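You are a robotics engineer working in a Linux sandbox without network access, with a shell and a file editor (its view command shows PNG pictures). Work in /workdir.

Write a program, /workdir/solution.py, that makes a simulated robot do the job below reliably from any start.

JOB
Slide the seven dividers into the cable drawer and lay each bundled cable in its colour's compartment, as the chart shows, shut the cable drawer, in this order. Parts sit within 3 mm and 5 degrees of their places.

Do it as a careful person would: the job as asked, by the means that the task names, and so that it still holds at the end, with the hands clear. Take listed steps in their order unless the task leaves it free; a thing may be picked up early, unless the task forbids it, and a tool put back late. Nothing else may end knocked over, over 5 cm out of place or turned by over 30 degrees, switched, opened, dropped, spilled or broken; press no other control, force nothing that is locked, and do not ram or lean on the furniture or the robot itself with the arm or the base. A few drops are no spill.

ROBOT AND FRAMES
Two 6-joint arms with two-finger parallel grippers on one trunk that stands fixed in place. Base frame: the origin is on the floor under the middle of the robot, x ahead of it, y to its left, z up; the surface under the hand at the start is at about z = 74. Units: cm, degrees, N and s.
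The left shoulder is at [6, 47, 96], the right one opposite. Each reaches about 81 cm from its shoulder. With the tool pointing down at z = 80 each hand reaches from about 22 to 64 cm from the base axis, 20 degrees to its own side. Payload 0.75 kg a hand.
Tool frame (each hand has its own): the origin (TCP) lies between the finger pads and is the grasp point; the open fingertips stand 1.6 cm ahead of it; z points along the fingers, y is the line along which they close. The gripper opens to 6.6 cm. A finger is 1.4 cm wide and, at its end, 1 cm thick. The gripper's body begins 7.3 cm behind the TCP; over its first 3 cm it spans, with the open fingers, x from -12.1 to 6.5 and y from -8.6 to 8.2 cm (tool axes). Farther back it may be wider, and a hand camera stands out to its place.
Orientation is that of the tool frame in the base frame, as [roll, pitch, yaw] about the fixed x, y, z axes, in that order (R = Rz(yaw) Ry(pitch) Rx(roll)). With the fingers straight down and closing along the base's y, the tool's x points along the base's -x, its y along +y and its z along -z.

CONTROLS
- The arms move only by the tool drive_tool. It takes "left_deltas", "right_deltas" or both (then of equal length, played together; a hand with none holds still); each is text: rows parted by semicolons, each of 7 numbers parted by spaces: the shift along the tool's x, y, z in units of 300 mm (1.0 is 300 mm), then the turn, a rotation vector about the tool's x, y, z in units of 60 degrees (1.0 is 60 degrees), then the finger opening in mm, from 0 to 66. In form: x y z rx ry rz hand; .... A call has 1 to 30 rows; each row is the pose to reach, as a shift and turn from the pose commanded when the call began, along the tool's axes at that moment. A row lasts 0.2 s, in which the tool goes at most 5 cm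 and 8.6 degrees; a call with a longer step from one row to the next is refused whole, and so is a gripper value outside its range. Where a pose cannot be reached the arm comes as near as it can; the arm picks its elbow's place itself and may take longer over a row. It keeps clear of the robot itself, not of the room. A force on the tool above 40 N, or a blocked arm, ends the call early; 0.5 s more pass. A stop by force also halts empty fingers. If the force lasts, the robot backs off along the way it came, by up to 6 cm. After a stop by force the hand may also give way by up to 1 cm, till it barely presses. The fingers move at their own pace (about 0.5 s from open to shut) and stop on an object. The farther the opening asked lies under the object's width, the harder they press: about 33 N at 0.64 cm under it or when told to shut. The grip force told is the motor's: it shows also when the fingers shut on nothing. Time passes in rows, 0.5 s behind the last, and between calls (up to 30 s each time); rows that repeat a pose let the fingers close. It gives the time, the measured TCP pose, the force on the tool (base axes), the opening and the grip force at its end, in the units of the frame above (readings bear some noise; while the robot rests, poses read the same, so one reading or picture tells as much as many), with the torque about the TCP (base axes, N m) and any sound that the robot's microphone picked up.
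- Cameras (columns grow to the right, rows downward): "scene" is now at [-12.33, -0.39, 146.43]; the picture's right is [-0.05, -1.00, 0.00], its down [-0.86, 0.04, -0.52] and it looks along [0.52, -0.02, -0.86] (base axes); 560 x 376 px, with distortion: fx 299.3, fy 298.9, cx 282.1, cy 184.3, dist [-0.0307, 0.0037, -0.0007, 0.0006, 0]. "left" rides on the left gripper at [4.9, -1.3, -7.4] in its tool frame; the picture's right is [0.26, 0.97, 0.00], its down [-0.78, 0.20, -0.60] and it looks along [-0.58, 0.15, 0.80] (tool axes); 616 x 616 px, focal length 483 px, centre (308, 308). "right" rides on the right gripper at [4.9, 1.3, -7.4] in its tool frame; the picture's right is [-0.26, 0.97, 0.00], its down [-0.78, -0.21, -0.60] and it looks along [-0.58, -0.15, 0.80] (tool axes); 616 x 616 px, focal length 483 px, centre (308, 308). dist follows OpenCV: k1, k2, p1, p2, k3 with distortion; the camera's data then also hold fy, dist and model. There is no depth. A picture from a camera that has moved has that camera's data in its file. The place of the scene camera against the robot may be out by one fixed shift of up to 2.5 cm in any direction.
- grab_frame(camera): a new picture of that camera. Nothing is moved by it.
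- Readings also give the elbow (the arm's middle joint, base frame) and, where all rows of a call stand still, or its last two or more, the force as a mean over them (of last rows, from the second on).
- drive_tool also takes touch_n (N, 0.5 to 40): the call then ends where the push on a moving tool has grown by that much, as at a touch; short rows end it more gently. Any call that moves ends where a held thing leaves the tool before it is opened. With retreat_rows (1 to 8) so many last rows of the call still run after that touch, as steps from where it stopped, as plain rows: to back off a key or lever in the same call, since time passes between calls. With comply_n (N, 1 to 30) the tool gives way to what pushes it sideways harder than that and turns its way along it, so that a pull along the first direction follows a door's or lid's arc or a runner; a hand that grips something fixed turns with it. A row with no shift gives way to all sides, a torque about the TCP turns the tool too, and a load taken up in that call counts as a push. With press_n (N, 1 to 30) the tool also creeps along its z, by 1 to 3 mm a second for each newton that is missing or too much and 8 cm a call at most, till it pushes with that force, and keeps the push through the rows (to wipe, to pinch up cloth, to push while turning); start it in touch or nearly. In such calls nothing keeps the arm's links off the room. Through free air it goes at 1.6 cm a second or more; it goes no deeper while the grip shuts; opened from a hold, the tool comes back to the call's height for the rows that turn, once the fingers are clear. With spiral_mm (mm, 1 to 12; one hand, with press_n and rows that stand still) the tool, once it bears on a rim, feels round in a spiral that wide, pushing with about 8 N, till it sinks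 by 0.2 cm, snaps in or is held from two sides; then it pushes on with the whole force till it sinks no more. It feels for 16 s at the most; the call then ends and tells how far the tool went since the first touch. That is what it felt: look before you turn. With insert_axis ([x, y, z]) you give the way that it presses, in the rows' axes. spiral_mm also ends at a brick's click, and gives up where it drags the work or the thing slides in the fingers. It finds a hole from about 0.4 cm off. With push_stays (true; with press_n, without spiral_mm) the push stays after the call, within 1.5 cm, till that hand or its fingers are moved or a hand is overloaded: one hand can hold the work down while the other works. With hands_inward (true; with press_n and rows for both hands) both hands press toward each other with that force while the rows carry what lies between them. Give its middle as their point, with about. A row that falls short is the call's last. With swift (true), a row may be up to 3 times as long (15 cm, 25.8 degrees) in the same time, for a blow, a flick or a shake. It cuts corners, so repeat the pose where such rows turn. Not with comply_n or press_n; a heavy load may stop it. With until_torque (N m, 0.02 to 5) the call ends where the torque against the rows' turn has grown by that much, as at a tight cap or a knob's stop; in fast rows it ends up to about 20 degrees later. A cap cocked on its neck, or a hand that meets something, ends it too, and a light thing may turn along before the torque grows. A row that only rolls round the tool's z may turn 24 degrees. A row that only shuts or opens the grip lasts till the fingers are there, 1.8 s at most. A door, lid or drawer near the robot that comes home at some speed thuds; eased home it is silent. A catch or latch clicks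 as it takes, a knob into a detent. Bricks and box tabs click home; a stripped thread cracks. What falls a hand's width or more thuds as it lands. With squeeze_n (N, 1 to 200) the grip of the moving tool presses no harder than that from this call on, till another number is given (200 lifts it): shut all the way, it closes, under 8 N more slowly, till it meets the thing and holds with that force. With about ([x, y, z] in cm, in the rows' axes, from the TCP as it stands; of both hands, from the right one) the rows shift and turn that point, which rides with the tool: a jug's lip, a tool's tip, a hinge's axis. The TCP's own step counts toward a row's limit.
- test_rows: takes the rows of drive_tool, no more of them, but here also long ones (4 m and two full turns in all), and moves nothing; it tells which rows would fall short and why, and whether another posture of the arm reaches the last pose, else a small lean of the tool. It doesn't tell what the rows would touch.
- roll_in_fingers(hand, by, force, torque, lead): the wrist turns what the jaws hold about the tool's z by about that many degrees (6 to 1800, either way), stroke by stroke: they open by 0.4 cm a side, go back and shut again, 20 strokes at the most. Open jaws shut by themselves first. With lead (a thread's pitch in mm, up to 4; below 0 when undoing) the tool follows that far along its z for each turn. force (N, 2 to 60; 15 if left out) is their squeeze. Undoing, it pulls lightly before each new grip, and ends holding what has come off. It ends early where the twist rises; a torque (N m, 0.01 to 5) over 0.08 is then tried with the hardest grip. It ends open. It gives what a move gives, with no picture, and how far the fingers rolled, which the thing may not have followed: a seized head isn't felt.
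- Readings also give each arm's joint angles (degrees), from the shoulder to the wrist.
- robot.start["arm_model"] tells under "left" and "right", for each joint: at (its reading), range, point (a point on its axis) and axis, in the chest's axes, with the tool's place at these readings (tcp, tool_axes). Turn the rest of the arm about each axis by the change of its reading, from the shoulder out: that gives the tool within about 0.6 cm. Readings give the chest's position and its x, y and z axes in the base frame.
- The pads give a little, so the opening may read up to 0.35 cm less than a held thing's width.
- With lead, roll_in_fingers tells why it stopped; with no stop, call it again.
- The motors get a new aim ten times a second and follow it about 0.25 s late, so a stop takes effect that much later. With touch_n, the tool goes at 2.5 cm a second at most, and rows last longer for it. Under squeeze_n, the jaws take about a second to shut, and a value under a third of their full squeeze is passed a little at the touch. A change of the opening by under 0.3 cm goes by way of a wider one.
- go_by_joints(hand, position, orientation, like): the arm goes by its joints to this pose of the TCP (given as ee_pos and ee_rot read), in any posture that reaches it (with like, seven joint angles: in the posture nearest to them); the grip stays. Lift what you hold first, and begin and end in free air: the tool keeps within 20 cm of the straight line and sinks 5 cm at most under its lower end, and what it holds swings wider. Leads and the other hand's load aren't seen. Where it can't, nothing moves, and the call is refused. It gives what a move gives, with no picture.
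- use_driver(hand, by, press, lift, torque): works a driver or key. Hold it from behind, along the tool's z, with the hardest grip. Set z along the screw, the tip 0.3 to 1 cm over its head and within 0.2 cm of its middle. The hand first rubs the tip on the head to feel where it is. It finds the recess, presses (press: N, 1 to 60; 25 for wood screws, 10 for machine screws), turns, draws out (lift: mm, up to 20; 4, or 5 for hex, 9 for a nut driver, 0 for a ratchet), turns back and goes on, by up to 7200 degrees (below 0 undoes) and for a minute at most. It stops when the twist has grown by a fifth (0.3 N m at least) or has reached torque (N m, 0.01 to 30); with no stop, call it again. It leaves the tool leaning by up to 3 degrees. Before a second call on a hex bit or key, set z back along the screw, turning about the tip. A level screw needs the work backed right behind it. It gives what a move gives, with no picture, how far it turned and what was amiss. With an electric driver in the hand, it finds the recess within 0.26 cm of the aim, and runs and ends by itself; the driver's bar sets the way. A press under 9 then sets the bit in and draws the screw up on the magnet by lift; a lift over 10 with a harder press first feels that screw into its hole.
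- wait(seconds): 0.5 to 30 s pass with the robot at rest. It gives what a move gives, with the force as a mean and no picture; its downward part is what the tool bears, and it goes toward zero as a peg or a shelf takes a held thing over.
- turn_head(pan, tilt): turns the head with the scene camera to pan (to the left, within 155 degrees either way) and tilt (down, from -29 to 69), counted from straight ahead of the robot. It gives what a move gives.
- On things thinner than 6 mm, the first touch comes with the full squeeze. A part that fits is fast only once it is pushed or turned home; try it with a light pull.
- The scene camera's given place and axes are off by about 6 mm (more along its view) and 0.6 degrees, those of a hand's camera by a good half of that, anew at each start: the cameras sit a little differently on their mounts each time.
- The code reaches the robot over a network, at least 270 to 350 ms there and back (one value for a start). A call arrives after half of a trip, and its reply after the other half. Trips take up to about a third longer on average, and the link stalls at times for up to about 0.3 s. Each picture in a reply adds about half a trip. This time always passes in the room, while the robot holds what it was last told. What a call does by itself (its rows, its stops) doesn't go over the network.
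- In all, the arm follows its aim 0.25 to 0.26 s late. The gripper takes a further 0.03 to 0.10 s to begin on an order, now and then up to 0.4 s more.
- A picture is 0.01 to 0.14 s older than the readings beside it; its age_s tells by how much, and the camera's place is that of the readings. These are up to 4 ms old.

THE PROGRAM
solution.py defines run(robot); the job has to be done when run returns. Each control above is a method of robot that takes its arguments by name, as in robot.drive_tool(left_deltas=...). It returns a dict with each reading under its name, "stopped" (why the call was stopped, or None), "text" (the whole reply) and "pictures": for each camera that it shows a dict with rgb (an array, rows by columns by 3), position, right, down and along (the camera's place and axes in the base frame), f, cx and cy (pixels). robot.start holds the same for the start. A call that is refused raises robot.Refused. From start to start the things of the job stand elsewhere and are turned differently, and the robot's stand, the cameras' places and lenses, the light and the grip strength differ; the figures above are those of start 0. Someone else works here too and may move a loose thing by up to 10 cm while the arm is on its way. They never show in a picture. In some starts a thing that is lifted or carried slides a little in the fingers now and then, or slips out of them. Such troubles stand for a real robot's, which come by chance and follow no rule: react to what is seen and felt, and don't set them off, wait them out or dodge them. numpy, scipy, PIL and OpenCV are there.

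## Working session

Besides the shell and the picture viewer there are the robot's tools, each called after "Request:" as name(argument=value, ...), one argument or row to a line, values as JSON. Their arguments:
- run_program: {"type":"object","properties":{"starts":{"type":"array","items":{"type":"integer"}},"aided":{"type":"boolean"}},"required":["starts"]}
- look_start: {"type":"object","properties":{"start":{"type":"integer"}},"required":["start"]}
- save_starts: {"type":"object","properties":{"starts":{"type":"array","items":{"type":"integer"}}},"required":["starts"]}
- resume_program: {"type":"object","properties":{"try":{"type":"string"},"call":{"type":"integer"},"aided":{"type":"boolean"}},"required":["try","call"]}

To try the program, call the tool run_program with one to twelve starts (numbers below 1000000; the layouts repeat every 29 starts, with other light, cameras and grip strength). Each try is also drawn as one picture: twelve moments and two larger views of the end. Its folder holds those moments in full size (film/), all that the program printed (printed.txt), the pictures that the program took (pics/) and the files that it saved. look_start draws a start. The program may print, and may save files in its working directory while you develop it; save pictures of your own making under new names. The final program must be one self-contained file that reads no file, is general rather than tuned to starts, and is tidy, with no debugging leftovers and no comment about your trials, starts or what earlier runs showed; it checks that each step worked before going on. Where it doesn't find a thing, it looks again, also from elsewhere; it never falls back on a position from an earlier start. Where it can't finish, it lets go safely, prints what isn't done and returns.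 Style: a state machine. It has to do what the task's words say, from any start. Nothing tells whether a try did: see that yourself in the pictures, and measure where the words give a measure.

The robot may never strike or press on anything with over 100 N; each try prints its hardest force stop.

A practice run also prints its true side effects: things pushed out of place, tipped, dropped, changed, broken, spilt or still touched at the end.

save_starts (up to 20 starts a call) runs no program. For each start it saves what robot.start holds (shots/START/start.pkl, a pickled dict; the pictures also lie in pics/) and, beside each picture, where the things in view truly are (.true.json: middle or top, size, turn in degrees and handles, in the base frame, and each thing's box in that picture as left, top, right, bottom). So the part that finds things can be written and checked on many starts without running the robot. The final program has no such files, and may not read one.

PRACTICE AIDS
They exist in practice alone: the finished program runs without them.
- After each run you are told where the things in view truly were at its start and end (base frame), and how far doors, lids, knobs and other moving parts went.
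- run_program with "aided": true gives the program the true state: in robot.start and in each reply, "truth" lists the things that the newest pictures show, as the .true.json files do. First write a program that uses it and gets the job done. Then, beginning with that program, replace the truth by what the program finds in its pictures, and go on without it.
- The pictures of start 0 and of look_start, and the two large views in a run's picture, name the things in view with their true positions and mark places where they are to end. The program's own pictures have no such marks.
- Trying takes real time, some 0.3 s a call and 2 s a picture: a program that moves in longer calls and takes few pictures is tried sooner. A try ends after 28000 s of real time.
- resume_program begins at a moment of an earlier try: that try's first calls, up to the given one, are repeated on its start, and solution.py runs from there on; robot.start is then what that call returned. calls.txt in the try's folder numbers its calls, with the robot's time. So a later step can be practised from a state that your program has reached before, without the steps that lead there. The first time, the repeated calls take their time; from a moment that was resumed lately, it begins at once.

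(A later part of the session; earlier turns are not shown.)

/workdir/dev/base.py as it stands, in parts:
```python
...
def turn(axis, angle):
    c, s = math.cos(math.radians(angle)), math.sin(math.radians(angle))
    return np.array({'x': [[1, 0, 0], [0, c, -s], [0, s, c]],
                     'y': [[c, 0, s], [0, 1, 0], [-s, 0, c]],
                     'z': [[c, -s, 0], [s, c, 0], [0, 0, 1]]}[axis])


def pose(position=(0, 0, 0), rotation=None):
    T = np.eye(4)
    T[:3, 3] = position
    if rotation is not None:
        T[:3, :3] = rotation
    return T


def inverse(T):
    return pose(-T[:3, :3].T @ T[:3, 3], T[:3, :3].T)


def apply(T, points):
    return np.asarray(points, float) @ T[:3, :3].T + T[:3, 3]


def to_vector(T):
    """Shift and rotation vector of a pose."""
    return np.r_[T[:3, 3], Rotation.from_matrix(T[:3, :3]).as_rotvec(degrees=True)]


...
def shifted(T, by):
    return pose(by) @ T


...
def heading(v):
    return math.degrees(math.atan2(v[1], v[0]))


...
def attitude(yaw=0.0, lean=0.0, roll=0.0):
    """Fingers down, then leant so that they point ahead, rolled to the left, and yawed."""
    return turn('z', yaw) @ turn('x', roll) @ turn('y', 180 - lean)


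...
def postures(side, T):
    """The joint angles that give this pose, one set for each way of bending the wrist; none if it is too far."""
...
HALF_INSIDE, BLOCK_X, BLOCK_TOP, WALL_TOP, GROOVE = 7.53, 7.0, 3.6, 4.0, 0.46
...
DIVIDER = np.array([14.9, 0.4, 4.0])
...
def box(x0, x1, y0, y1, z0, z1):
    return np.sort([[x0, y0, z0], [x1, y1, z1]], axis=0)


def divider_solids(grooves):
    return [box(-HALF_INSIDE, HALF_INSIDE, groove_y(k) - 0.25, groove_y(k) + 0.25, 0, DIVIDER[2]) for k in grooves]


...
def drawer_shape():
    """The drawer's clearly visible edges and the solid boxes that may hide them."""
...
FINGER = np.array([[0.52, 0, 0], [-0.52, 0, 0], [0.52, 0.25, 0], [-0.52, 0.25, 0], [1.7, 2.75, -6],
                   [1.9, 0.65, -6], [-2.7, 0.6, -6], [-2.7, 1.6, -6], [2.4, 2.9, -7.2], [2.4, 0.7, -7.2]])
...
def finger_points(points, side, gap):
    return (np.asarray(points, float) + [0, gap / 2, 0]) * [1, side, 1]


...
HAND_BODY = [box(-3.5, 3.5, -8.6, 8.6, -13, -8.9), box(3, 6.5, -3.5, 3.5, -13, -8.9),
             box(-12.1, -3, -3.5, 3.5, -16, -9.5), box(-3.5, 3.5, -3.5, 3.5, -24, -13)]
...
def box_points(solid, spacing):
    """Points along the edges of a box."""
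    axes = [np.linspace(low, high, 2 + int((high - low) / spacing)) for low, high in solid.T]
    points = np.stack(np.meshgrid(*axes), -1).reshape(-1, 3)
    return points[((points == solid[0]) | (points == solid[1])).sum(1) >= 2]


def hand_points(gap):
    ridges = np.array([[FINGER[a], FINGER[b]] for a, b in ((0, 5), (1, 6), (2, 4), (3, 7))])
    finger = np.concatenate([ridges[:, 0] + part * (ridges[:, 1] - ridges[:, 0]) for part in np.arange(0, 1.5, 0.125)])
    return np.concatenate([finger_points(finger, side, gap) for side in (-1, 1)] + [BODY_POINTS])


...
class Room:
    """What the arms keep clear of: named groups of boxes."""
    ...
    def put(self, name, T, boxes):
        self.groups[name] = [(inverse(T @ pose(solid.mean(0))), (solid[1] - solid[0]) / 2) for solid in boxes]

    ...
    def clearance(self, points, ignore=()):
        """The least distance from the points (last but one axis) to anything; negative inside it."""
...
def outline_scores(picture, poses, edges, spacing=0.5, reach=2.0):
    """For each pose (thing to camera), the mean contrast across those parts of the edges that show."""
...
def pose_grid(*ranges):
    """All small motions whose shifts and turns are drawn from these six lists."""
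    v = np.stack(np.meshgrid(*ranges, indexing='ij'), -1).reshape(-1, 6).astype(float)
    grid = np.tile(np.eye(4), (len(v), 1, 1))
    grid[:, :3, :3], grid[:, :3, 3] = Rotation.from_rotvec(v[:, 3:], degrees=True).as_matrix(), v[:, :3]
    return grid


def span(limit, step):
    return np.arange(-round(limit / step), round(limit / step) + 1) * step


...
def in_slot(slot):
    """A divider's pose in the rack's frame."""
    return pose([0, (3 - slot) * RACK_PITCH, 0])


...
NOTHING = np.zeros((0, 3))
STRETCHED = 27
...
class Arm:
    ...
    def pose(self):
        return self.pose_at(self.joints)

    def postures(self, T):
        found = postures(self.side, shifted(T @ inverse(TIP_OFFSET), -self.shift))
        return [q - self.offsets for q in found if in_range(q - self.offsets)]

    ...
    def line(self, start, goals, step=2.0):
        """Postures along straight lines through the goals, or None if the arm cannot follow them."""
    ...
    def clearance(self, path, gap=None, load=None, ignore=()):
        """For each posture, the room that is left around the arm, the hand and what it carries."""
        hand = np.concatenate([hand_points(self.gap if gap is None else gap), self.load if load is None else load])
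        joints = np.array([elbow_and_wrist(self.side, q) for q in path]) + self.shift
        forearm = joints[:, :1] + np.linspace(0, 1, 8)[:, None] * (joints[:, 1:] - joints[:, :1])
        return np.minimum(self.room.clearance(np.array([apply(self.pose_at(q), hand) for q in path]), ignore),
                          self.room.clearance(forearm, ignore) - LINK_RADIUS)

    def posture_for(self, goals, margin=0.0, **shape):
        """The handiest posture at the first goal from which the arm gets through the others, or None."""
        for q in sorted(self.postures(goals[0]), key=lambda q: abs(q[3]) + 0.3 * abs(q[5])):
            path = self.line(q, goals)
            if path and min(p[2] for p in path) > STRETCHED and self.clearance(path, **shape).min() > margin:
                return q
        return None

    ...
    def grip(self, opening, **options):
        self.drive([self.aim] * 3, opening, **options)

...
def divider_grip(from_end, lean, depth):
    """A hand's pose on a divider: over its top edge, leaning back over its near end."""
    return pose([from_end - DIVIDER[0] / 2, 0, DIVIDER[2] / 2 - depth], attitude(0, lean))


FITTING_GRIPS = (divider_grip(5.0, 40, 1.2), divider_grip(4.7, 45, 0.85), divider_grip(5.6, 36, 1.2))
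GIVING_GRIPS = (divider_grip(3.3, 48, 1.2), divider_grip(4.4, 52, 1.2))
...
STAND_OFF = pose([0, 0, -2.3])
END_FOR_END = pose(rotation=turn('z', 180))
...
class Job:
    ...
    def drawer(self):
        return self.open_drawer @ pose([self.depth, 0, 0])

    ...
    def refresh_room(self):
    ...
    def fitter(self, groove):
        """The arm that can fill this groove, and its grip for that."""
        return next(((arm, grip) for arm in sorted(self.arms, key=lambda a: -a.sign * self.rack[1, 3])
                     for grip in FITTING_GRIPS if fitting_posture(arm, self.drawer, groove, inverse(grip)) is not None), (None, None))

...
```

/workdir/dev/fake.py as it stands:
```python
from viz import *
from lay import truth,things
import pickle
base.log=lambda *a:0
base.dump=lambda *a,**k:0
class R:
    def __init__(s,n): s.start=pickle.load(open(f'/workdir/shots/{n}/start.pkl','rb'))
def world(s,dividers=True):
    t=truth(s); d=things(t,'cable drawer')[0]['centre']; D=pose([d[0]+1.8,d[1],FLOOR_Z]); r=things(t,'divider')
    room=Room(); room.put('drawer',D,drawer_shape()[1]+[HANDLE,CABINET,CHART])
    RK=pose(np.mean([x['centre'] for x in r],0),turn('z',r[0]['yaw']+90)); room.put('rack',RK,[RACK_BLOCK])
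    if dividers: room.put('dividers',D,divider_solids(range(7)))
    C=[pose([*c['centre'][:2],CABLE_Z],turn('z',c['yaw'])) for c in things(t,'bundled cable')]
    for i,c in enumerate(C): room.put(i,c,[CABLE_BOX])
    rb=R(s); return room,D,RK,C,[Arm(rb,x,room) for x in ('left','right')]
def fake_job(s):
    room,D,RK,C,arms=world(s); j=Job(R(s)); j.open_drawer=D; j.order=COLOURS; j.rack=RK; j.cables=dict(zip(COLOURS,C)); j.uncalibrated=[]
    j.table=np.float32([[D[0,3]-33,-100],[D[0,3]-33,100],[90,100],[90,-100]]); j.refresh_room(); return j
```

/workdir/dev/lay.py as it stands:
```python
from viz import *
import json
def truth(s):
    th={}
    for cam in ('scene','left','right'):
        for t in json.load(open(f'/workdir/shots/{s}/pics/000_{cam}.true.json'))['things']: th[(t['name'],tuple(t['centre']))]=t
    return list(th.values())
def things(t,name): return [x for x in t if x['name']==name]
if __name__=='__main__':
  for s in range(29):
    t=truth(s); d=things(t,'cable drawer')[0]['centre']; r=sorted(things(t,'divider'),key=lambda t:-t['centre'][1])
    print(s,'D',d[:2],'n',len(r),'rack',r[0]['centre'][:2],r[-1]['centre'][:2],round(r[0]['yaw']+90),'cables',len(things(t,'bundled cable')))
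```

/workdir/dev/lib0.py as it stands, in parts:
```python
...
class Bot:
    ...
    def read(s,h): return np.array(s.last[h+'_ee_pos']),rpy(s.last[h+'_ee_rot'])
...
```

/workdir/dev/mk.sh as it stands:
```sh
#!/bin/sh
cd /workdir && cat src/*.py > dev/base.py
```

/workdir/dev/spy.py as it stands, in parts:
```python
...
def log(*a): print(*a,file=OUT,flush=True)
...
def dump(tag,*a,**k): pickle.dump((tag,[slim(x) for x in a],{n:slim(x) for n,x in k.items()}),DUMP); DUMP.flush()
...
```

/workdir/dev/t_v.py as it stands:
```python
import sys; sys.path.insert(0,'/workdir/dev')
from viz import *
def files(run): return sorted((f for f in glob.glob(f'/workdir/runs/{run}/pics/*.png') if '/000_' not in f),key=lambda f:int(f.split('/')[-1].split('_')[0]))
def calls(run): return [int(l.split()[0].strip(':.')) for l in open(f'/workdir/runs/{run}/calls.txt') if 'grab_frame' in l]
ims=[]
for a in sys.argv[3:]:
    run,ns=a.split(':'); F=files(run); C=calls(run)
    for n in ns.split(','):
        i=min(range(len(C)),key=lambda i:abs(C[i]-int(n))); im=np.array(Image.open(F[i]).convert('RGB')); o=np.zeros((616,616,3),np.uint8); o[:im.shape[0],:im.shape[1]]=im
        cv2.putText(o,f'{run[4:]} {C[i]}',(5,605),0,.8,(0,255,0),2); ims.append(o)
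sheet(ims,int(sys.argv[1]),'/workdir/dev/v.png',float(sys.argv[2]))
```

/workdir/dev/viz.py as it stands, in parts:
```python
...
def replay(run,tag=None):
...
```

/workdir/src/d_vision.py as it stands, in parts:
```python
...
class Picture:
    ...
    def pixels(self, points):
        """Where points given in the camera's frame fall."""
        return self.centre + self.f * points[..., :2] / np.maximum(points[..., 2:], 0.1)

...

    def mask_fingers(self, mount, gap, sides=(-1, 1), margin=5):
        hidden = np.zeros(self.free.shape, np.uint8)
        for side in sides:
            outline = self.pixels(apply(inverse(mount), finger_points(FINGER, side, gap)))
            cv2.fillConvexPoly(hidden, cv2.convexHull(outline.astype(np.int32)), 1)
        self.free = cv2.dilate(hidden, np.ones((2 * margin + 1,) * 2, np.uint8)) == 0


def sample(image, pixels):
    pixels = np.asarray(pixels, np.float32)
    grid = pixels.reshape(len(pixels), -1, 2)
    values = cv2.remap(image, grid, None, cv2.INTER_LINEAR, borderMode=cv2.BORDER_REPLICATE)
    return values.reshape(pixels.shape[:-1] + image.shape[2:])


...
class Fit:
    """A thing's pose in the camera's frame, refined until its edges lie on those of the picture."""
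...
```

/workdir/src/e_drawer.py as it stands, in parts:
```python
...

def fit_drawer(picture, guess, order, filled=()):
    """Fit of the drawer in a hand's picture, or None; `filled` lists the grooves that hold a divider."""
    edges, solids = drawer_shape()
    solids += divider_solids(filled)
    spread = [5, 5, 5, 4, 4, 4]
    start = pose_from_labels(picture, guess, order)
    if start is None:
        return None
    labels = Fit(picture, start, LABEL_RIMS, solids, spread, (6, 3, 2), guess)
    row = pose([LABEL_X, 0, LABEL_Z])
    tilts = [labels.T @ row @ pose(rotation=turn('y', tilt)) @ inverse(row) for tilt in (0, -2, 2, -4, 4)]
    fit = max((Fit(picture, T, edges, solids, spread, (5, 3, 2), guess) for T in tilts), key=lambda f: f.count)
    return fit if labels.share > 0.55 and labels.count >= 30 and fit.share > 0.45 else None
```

```bash
cd /workdir && cut -c1-170 runs/019_start4/log.txt | grep -B8 -A3 -m1 SETBACK; grep -h calibrated runs/019_start{1,4}/log.txt | cut -c1-200; cat > dev/t_take.py <<'E'
import sys,time; sys.path.insert(0,'/workdir/dev')
from fake import *
for s in range(29):
    j=fake_job(s); arm=j.arms[1]; o=[]
    RK=j.rack if abs(heading(j.rack[:3,0]))<90 else j.rack@END_FOR_END
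    j.rack=RK; j.refresh_room()
    for slot in (0,3,5,6):
        d=RK@in_slot(slot); t=''
        for g in FITTING_GRIPS+GIVING_GRIPS:
            goals=[d@g@STAND_OFF,d@g,shifted(d@g,[0,0,5])]
            q=arm.postures(goals[0]); 
            if not q: t+='q'; continue
            p=arm.line(q[0],goals)
            if not p: t+='l'; continue
            c=arm.clearance(p,gap=1.8,load=NOTHING,ignore=('rack',)).min()
            t+='S' if min(x[2] for x in p)<STRETCHED else 'c' if c<0 else str(min(9,int(c*4)))
        o.append(t)
    print(s,RK[:2,3],round(heading(RK[:3,0])),*o,'fit',''.join((j.fitter(k)[0].side[0] if j.fitter(k)[0] else '-') for k in range(7)))
E
python3 dev/t_take.py
```

```text
    sight 48 [-7.46 -0.05  2.91] [ 7.44 -0.05  2.96] False true [-0.1  0.   2.7  0.   0.1] F [-4.7 -7.   6.6]
check_divider 51 123.3
  drawer off [-0.01 -0.04 -0.06 -0.31 -0.21 -0.  ] 199
    seat 2 [-7.46  6.04 -0.04] [7.44 6.01 0.04] 168 0.98
  DIVIDER 2 right [-0.04  0.04] true [0. 0. 0. 0. 0.]
choose 53 125.4
take_divider 53 125.4
  rack 1 to 0 [-0.2 -0.   1. ] 0.77 true [-0.02  0.4   0.    0.48]
SETBACK take_divider the right arm cannot get there 55
recover 55 130.1
survey 57 133.8
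  rack [ 36.4 -40.2] 4.0 0.8646444
  calibrated 6 [0.1  0.11 0.06 0.11 0.05 0.07] [-0.76 -0.05 -0.05 -0.09 -1.57  2.88] [-0.55 -0.65 -0.25]
  calibrated 6 [0.1  0.11 0.06 0.11 0.05 0.07] [-0.75 -0.05 -0.06 -0.09 -1.57  2.88] [-0.56 -0.65 -0.25]
  calibrated 6 [0.02 0.05 0.19 0.03 0.05 0.07] [ 0.69 -0.08 -0.1  -4.36 -1.93  1.47] [-2.   -0.33 -0.27]
  calibrated 6 [0.02 0.05 0.19 0.03 0.05 0.07] [ 0.69 -0.08 -0.1  -4.36 -1.93  1.47] [-2.   -0.33 -0.26]
  calibrated 6 [0.19 0.15 0.04 0.03 0.21 0.19] [-0.3  -0.01 -0.22 -1.73 -1.1   1.48] [-0.7  -1.49 -0.12]
  calibrated 6 [0.19 0.15 0.05 0.03 0.14 0.18] [-0.29 -0.   -0.23 -1.72 -1.1   1.5 ] [-0.72 -1.49 -0.13]
  calibrated 6 [0.12 0.22 0.05 0.08 0.08 0.07] [-0.94 -0.24 -0.04  1.65 -1.31  2.46] [-1.81 -1.86 -0.19]
  calibrated 6 [0.11 0.22 0.06 0.08 0.08 0.07] [-0.93 -0.24 -0.04  1.65 -1.31  2.46] [-1.81 -1.86 -0.19]
0 [ 38.87 -39.86] 22 50lcc l9912 99999 999l9 fit llrrrrr
1 [ 36.87 -49.27] -24 99995 929cc cclcl cc1qq fit rrrrrrr
2 [ 37.76 -40.6 ] 8 8l9cc 929cc 969cc l79cc fit llrrrrr
3 [ 39.57 -26.07] 9 97903 99959 99999 99999 fit lllllrr
4 [ 37.94 -38.31] 7 949lc l49cc 969cc 989cc fit llrrrrr
5 [ 39.14 -24.91] -13 99999 99947 969c1 949cl fit lllllrr
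6 [ 39.51 -24.66] 8 98903 99958 999l9 9l999 fit lllllrr
7 [ 36.49 -39.69] 9 3l9cc 4c9cc 81lcc l39cc fit llrrrrr
8 [ 35.21 -29.23] -7 739cc 409cc 1l7cc 0l3cc fit llllrrr
9 [ 37.7  -40.34] -8 99936 9l9cc 6clcc 4c9cc fit llrrrrr
10 [ 36.37 -27.7 ] 25 cc1cc l49cc 99934 l9989 fit llllrrr
11 [ 38.07 -19.27] 12 629cc 97903 9995l 999l9 fit lllllrr
12 [ 45.39 -43.66] 22 99l99 999l9 99999 99999 fit llrrrrr
13 [ 43.27 -46.14] 5 9l999 99l99 99999 999l9 fit llrrrrr
14 [ 36.71 -37.69] 3 739cl lc9cc 709cc 809cc fit llrrrrr
15 [ 37.44 -16.5 ] 26 0c4cc 97903 99999 99999 fit lllllrr
16 [ 35.99 -30.6 ] 15 0c4cc 619cc 939cc 959cc fit llrrrrr
17 [ 36.33 -40.47] -26 99999 949cl 0l3cc lcccl fit llrrrrr
18 [ 35.71 -36.56] 8 1c7lc lc9cc 5c9cc 6clcc fit llrrrrr
19 [ 36.74 -26.86] -12 99925 849cc 509cl 2c8lc fit llllrrr
20 [ 36.11 -24.41] -5 949cc 729cc 509cl 409lc fit llllrrr
21 [ 34.1  -36.07] 9 cc1lc lc5cl cc6qc 0clcc fit llrrrrr
22 [ 35.99 -39.1 ] 0 739cc lc9cc 3c9cc 3c9cc fit llrrrrr
23 [ 40.23 -27.66] 16 969c1 99999 99999 99999 fit llllrrr
24 [ 43.11 -23.33] 16 99999 99999 99999 l9999 fit lllllrr
25 [ 36.83 -38.6 ] 9 409cc 70lcc 92lcc l49cc fit llrrrrr
26 [ 35.3  -29.06] 7 0c6cc 409lc lc9cc 5c9cc fit llllrrr
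27 [ 44.4 -45.3] 17 99999 99999 99999 99999 fit llrrrrr
28 [ 40.06 -41.33] 22 949cc 99966 999l9 9999l fit llrrrrr
```

```bash
cd /workdir && python3 dev/t_v.py 3 0.62 019_start6:129,141,143 019_start3:95,97,99 && cut -c1-170 runs/019_start6/log.txt | grep -B28 -m1 "sight 133" | tail -22
```

```text
   hand [-0.01  0.13 -0.04 -0.42 -0.01 -0.42]
fit_divider 107 253.6
hand_over 107 253.6
     held [-0.06 -0.03  0.1   0.18  0.07 -0.37] 228 0.98
  take 112 [ 0.56  0.69 -1.17  3.27 -2.38 -1.74] 418 0.88 true [-0.35 -0.44  1.23  1.29]
  take 114 [-0.05 -0.    0.36 -3.04  0.33  0.63] 270 0.69 true [-0.31 -0.48  0.84  0.65]
   hand [ 0.07 -0.04 -0.03  0.36  0.29  0.09]
fit_divider 119 282.4
     held [-0.28 -0.    0.84 -0.07  1.8   0.35] 154 0.93
    sight 121 [-9.   -0.03  8.4 ] [5.88 0.06 7.69] 180 true [0. 6. 0. 0. 0.] F [-10.2   9.8   2.5]
     held [ 0.   -0.   -0.   -0.01  0.01 -0.02] 164 0.98
    sight 123 [-7.36  0.01  6.65] [ 7.54 -0.04  6.43] 157 true [0. 6. 0. 0. 0.] F [-9.9  8.8  2.6]
     held [ 0.09  0.03 -0.04 -0.53 -0.01  0.  ] 157 0.93
    sight 125 [-7.12 -0.39  5.38] [ 7.78 -0.02  5.14] 132 true [0.3 0.  5.1 0.  0.1] F [-0.8 -1.7  4.3]
     held [-0.03 -0.01  0.02  0.18 -0.05 -0.01] 154 0.92
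    sight 127 [-7.45 -0.06  4.73] [ 7.45 -0.06  4.57] 120 true [ 0.   0.1  4.4 -1.   0.1] F [ 12.2 -11.1  -5.7]
     held [-0.17 -0.02 -0.18  0.65  4.58 -0.24] 155 0.85
    sight 129 [-7.57  0.2   3.96] [7.3  0.03 2.9 ] False true [ 0.1  0.2  3.2 -2.   0.8] F [-5.7  5.2 12.7]
     held [ 0.02  0.01 -0.02 -0.55  0.21  0.17] 174 0.94
    sight 131 [-7.25  0.32  5.32] [ 7.64 -0.02  5.  ] 145 true [ 0.1  0.2  5.  -1.   0.1] F [ 12.1 -10.3  -6.7]
     held [-0.01 -0.01  0.01  0.11 -0.04  0.03] 172 0.93
    sight 133 [-7.33  0.17  5.04] [7.57 0.18 4.94] None true [0.  0.2 4.8 0.  0.2] F [-8.8  9.3  3.2]
```

View /workdir/dev/v.png

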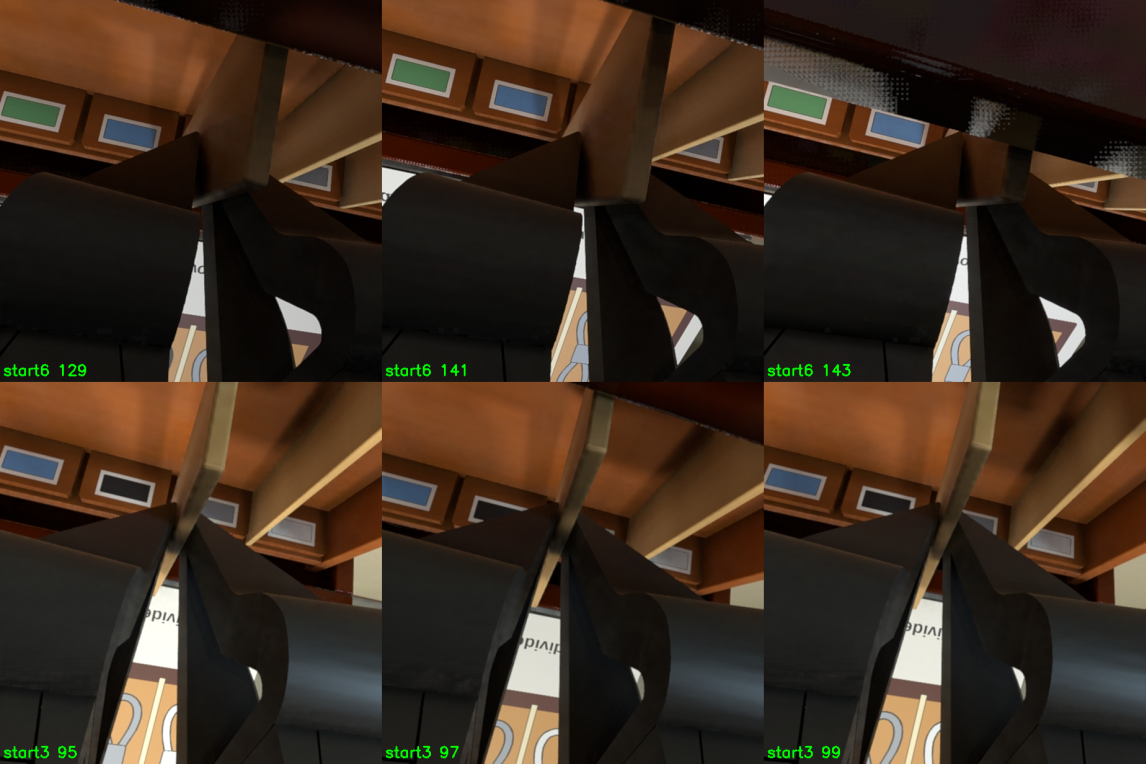

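```bash
cd /workdir && cut -c1-170 runs/019_start0/log.txt | grep -B14 -A16 -m1 SETBACK; python3 dev/t_v.py 3 0.62 019_start0:230,243,248
```

```text
  DIVIDER 6 right [-0.24  0.05] true [0. 0. 0. 0. 0.]
choose 225 482.6
take_cable 225 482.6
  plan black left [ 0.   -0.43] [ 0.34  0.   -0.94] 4.8 spot None
  sight black 228 [ 0.9 -0.3  0. ] 0.68 true [-0.36  0.15 -0.05  0.62  2.4 ]
   hand [ 0.16  0.21 -0.05 -0.35  0.03  0.43]
   gap 1.92
lay_cable 232 502.8
  drop [-1.4  0.   1. ]
   lowered [0.01 0.   0.13 0.08 0.02 0.18] 1.85
   opened 2.55 2.55
check_cable 239 519.1
  drawer off [ 0.07 -0.13 -0.02  0.4   0.12  0.38] 189
  CABLE black left [-2.1 -0.1  7. ] 0.27 true [-1.9  -0.1  -0.05  5.    2.4 ]
SETBACK check_cable the black cable does not lie in its compartment 241
recover 241 521.3
survey 243 525.4
  cable white [ 36.1 -21.6] 6 0.94
  cable grey [42.4  0.3] 96 0.74
  cable black [ 73.  -28.8] 96 0.0
  cable blue [ 34.9 -12.6] 168 0.74
  cable green [34.6 11.4] 12 0.84
  cable yellow [40.9 25.2] 30 0.58
  cable pink [28.9 -0.6] 114 0.81
  cable red [44.2 43.8] 168 0.83
  neutrals [-0.2, 0.07]
  cable white [ 35.5 -21.9] 6 0.91
  cable grey [42.1  0.3] 96 0.76
  cable black [48.4 69.9] 18 0.44
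  cable blue [ 34.6 -12.6] 174 0.74
  cable green [34.3 11.4] 12 0.86
```

View /workdir/dev/v.png

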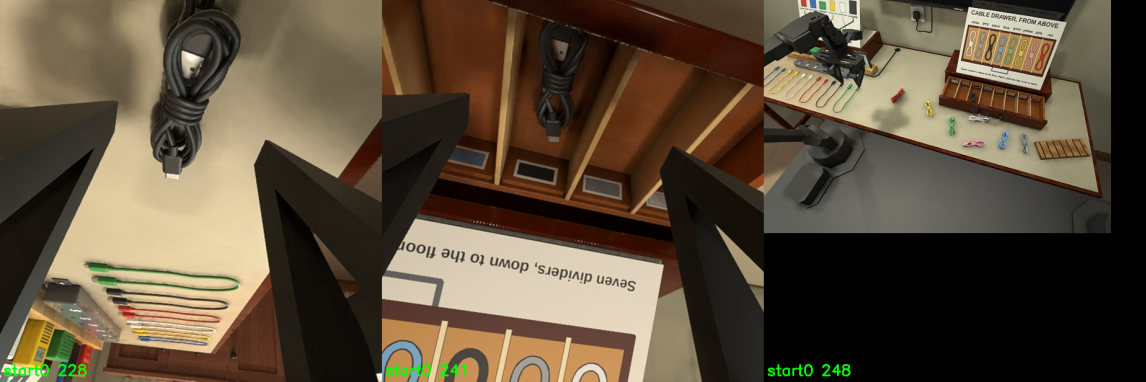

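```bash
cd /workdir && python3 - <<'E'
p='src/d_vision.py'; s=open(p).read()
a=s.index("    def mask_fingers"); b=s.index("def sample(")
s=s[:a]+'''    def outline_of(self, points, margin=0):
        """The pixels that a convex thing covers, given points on its edges."""
        covered, seen = np.zeros(self.free.shape, np.uint8), apply(inverse(self.camera), points)
        if (seen[:, 2] > 1).any():
            cv2.fillConvexPoly(covered, cv2.convexHull(self.pixels(seen[seen[:, 2] > 1]).round().astype(np.int32)), 1)
        return cv2.dilate(covered, np.ones((2 * margin + 1,) * 2, np.uint8)) > 0

    def mask(self, T, solids, margin=5):
        for solid in solids:
            self.free &= ~self.outline_of(apply(T, box_points(solid, 1.0)), margin)

    def mask_fingers(self, mount, gap, sides=(-1, 1)):
        hand = self.camera @ inverse(mount)
        self.free = ~np.any([self.outline_of(apply(hand, finger_points(FINGER, side, gap)), 5) for side in sides], axis=0)


'''+s[b:]
open(p,'w').write(s)
p='src/e_drawer.py'; s=open(p).read()
s+='''def track_drawer(picture, drawer, filled, slide=0.4):
    """The drawer's pose, if the picture shows it close to this one or slid by up to so much; else None."""
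    edges, solids = drawer_shape()
    eye = apply(inverse(drawer), picture.camera[:3, 3])
    for y in map(groove_y, filled):
        far_side = y + np.sign(y - eye[1]) * (DIVIDER[1] / 2 - 0.02)
        edges = np.concatenate([edges, [[[x, far_side, DIVIDER[2] - 0.03] for x in (-BLOCK_X, BLOCK_X)]]])
    guess = inverse(picture.camera) @ drawer
    poses = guess @ pose_grid(span(slide, 0.1), span(0.3, 0.1), span(0.2, 0.2), [0], [0], [0])
    seed = poses[outline_scores(picture, poses, edges).argmax()]
    fit = Fit(picture, seed, edges, solids + divider_solids(filled), [slide, 0.1, 0.1, 0.15, 0.15, 0.15], (6, 3, 2), guess)
    log('  track', to_vector(inverse(guess) @ fit.T), fit.count, round(fit.share, 2))  #dbg
    off = apply(inverse(guess) @ fit.T, eye * [0, 1, 0]) - eye * [0, 1, 0]
    return picture.camera @ fit.T if fit.count > 50 and fit.share > 0.45 and (np.abs(off) < [slide + 0.2, 0.6, 0.6]).all() else None


'''
open(p,'w').write(s)
E
sh dev/mk.sh; cat > dev/t_tr.py <<'E'
import sys,time; sys.path.insert(0,'/workdir/dev')
from viz import *
L=[]; base.log=lambda *a:L.append(a); base.dump=lambda *a,**k:0
res=[]
for s in map(int,sys.argv[1:]):
    W=None; last=None
    for t,a,k in replay(f'019_start{s}'):
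        if t=='calibrate': W=a[3]
        if t=='fit_drawer' and len(a)==4:
            p,g,order,filled=a; filled=list(filled)
            f=fit_drawer(p,g,order,filled); d=track_drawer(p,W,filled)
            eye=apply(inverse(W),p.camera[:3,3]); P=np.array([[-7.5,eye[1],4],[7.5,eye[1],4]])
            off=lambda T:(apply(inverse(W)@T,P)-P).ravel() if T is not None else np.full(6,np.nan)
            last=(p.camera@f.T if f else None,d)
            res.append((s,p.index,eye,off(last[0]),off(d),L[-1][2],L[-1][3]))
pickle.dump(res,open(f'/tmp/tr{sys.argv[1]}.pkl','wb'))
E
(python3 dev/t_tr.py 0 1 2 3 & python3 dev/t_tr.py 4 5 6 7; wait); python3 - <<'E'
import pickle,numpy as np
np.set_printoptions(precision=2,suppress=True,linewidth=190)
r=pickle.load(open('/tmp/tr0.pkl','rb'))+pickle.load(open('/tmp/tr4.pkl','rb'))
A=np.array([x[3] for x in r]);B=np.array([x[4] for x in r])
print(len(r),np.isnan(A[:,0]).sum(),np.isnan(B[:,0]).sum())
for M in (A,B): print(np.nanmean(M,0),np.nanstd(M,0),np.nanpercentile(abs(M),95,axis=0))
print('diff',np.nanmedian(abs(A-B),0),np.nanpercentile(abs(A-B),90,axis=0))
for x in r:
    if np.isnan(x[4][0]) or np.nanmax(np.r_[abs(x[3]-x[4]),0])>.3: print(*x[:2],x[2].round(0),*x[3:6],round(x[6],2))
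E
```

```text
274 31 10
[-0.03  0.04 -0.11 -0.03  0.03  0.02] [0.27 0.11 0.11 0.27 0.1  0.08] [0.21 0.24 0.31 0.21 0.19 0.11]
[-0.04  0.03 -0.04 -0.04  0.03  0.02] [0.08 0.1  0.06 0.08 0.09 0.06] [0.18 0.21 0.14 0.18 0.19 0.12]
diff [0.02 0.01 0.07 0.02 0.   0.  ] [0.04 0.07 0.15 0.04 0.01 0.01]
3 34 [-11.  12.  13.] [ 1.8  -0.28  0.38  1.71  0.59 -0.99] [ 0.15  0.1  -0.09  0.15  0.1  -0.1 ] 127 0.84
6 41 [-11.   4.  11.] [ 0.04  0.34 -0.35  0.03  0.04  0.02] [-0.   -0.01 -0.05 -0.    0.03  0.04] 137 0.85
6 42 [-11.   5.  10.] [ 0.09  0.29 -0.31  0.08  0.01 -0.  ] [ 0.01 -0.03 -0.01  0.01  0.01  0.03] 130 0.86
6 47 [-12.   5.   9.] [-0.08  0.05 -0.34 -0.09  0.04  0.07] [ 0.   -0.    0.08  0.    0.03  0.06] 144 0.8
6 48 [-12.   4.   9.] [ 0.08  0.3  -0.48  0.07  0.01 -0.  ] [ 0.04 -0.03  0.06  0.04  0.01  0.03] 141 0.77
6 49 [-12.   5.   9.] [ 0.09  0.31 -0.37  0.08  0.03  0.  ] [ 0.02 -0.01  0.04  0.02  0.04  0.03] 134 0.77
6 51 [-12.   5.   5.] [nan nan nan nan nan nan] [nan nan nan nan nan nan] 0 0.0
7 57 [-14. -21.  18.] [nan nan nan nan nan nan] [nan nan nan nan nan nan] 158 0.88
7 64 [-13. -16.  15.] [ 1.8   0.14 -0.06  1.79  0.17  0.03] [ 0.28  0.03 -0.21  0.28  0.   -0.22] 111 0.5
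7 65 [-10. -15.  13.] [ 1.83  0.2  -0.06  1.83  0.23 -0.03] [-0.06  0.24 -0.05 -0.06  0.25 -0.06] 96 0.52
7 66 [ -9. -14.  14.] [ 1.8   0.18 -0.03  1.8   0.21  0.03] [ 0.27  0.12 -0.06  0.27  0.11 -0.06] 76 0.55
7 68 [ -8. -14.  16.] [nan nan nan nan nan nan] [nan nan nan nan nan nan] 40 0.5
7 69 [ -7. -15.  16.] [nan nan nan nan nan nan] [nan nan nan nan nan nan] 41 0.55
7 70 [ -8. -16.  16.] [nan nan nan nan nan nan] [nan nan nan nan nan nan] 40 0.56
7 71 [ -8. -16.  16.] [nan nan nan nan nan nan] [nan nan nan nan nan nan] 50 0.69
7 73 [ -8. -16.  15.] [nan nan nan nan nan nan] [nan nan nan nan nan nan] 49 0.49
7 75 [ -8. -16.  11.] [ 1.76  0.33 -0.22  1.76  0.25 -0.02] [nan nan nan nan nan nan] 36 0.22
7 76 [ -8. -15.  10.] [nan nan nan nan nan nan] [nan nan nan nan nan nan] 34 0.22
7 77 [ -7. -15.  10.] [nan nan nan nan nan nan] [nan nan nan nan nan nan] 29 0.31
```

```bash
cd /workdir && cat > dev/t_ho.py <<'E'
import sys,time; sys.path.insert(0,'/workdir/dev')
from fake import *
FLIPS=[np.eye(4)]+[pose(rotation=turn(a,180)) for a in 'zxy']
LYING=pose(rotation=turn('x',-90))
def hand_solids(gap): return HAND_BODY+[box(-0.5-0.37*b,0.5+0.24*b,s*gap/2,s*(gap/2+.25+.42*b),-b,-b+1.5) for s in(-1,1) for b in np.arange(1.5,9.1,1.5)]
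def strain(q): return max(0,35-abs(q[4]))/8+max(0,55-q[2])/15+max(0,q[2]-135)/15+abs(q[3])/90+abs(q[5])/180
j=fake_job(int(sys.argv[1])); j.slots=[]; j.refresh_room()
holds={'plain28':divider_grip(3.5,28,1.3),'plain8':divider_grip(3.5,8,1.3),'fit':FITTING_GRIPS[0],'cross':LYING@pose([0,0,-.6],attitude(0,0)),'cross-3,20':LYING@pose([-3,0,-.6],attitude(0,20)),'cross4,-15':LYING@pose([4,0,-.6],attitude(0,-15)),'cross5,20':LYING@pose([5,0,-.6],attitude(0,20))}
giver,taker=j.arms[1],j.arms[0]; grip=FITTING_GRIPS[0]
for name,g in holds.items():
    gap=abs(g[:3,1])@DIVIDER; opts=[]; cl=[]; t0=time.time()
    for fi,flip in enumerate(FLIPS):
        r=Room(); r.groups={}; r.put('h',flip@g,hand_solids(gap+1.5)); c=r.clearance(np.array([apply(grip@pose([0,0,-b]),hand_points(1.8)) for b in (0,1,2.3)])).min(); cl.append(round(c,1))
        if c<.5: continue
        for x,z,sw,ro,pi in itertools.product((21,17),(86,90,94),(0,30,60,90),(0,30,60,90),(0,20,-20)):
            P=pose([j.drawer[0,3]-x,0,z],turn('z',-taker.sign*sw)@turn('y',pi)@turn('x',-taker.sign*ro))
            s=sum(min(map(strain,a.postures(T)),default=99) for a,T in((giver,P@flip@g),(taker,P@grip)))+(z-86)/8
            if s<50: opts.append((s,fi,x,z,sw,ro,pi,P))
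    print(name,cl,len(opts),round(time.time()-t0,1)); n=0
    for s,fi,x,z,sw,ro,pi,P in sorted(opts,key=lambda o:o[0]):
        G=P@FLIPS[fi]@g; q=giver.posture_for([G,G@pose([0,0,-6])],1.5,gap=gap); q2=taker.posture_for([P@grip@STAND_OFF,P@grip],1.5,gap=1.8)
        if q is not None and q2 is not None:
            print('   ',round(s,1),fi,x,z,sw,ro,pi,q.round(),q2.round(),round(np.degrees(np.arccos(-G[2,2]))),round(np.degrees(np.arccos(-(P@grip)[2,2])))); n+=1
            if n>2: break
E
python3 dev/t_ho.py 0
```

```text
plain28 [np.float64(-2.3), np.float64(-2.1), np.float64(1.5), np.float64(5.6)] 237 0.3
    1.4 2 17 86 0 90 20 [ 55.  33. 124. -11. -57. 112.] [ -60.   29.  127.  -10.  -54. -101.] 81 77
    1.7 2 17 90 0 90 0 [ 56.  33. 124.  -7. -68.  93.] [-62.  32. 127. -13. -70. -86.] 90 90
    1.9 2 21 90 0 90 20 [ 61.  23. 129.  -4. -53. 110.] [-67.  20. 132. -20. -50. -96.] 81 77
plain8 [np.float64(-1.8), np.float64(-1.4), np.float64(1.3), np.float64(5.3)] 250 0.3
    2.2 2 17 90 0 90 0 [ 44.  36. 118. -41. -69. 107.] [-62.  32. 127. -13. -70. -86.] 90 90
    2.2 3 21 90 30 90 -20 [  48.   30.  124.  -22.  -62. -100.] [-43.  45. 122.  38. -92. -83.] 87 103
    2.2 2 17 90 30 90 0 [ 64.  35. 120.  13. -65.  85.] [ -39.   35.  121.   44.  -72. -107.] 90 90
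fit [np.float64(-1.4), np.float64(-0.9), np.float64(0.8), np.float64(4.5)] 252 0.3
    1.7 2 17 90 0 90 0 [ 61.  34. 122.  12. -67.  85.] [-62.  32. 127. -13. -70. -86.] 90 90
    1.9 2 17 90 0 90 20 [ 60.  25. 123.  11. -45. 100.] [ -60.   22.  128.  -11.  -47. -100.] 77 77
    2.0 2 21 90 0 90 20 [ 66.  23. 127.  19. -48.  96.] [-67.  20. 132. -20. -50. -96.] 77 77
cross [np.float64(1.4), np.float64(1.0), np.float64(1.4), np.float64(1.0)] 541 0.4
    1.1 2 17 86 0 60 0 [48. 35. 81. 28. 44. 31.] [-64.  24. 124. -28. -37. -54.] 30 67
    1.2 2 21 86 0 60 0 [52. 30. 89. 29. 40. 33.] [-70.  22. 127. -36. -41. -51.] 30 67
    1.3 1 21 90 30 0 20 [ 59.  34. 122.  -1. -66. -70.] [-65.  23.  80.  13.  60. -40.] 90 20
cross-3,20 [np.float64(-0.9), np.float64(4.4), np.float64(-0.9), np.float64(4.4)] 262 0.2
    0.9 1 21 86 60 30 20 [ 54.  31. 123.  -9. -45. -55.] [-47.  25.  90. -36.  52.  17.] 71 33
    1.0 1 17 86 60 30 20 [ 49.  33. 117. -16. -42. -51.] [-43.  31.  81. -35.  57.  18.] 71 33
    1.4 1 21 90 60 30 20 [ 54.  24. 123. -10. -39. -54.] [-47.  23.  86. -33.  57.  13.] 71 33
cross4,-15 [np.float64(5.5), np.float64(-1.0), np.float64(5.5), np.float64(-1.0)] 259 0.2
    1.1 2 17 86 30 60 -20 [51. 31. 85.  4. 35. 69.] [-44.  35. 124.  31. -64. -66.] 29 82
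    1.2 2 21 86 60 30 20 [ 54.  30. 123.  -2. -42. 120.] [-47.  25.  90. -36.  52.  17.] 69 33
    1.2 2 21 86 0 60 0 [44. 43. 67. 36. 65. 26.] [-70.  22. 127. -36. -41. -51.] 33 67
cross5,20 [np.float64(3.3), np.float64(-0.6), np.float64(3.3), np.float64(-0.6)] 270 0.2
    1.0 2 21 86 30 30 -20 [ 66.  30. 114.  54. -45.  29.] [-63.  21. 130. -13. -37. -24.] 71 66
    1.1 2 17 86 30 30 -20 [ 61.  32. 109.  49. -41.  30.] [-57.  23. 125.  -4. -35. -29.] 71 66
    1.6 2 17 90 30 0 20 [ 56.  36. 115.  18. -55. 100.] [-61.  27.  74.  11.  62. -35.] 83 20
```

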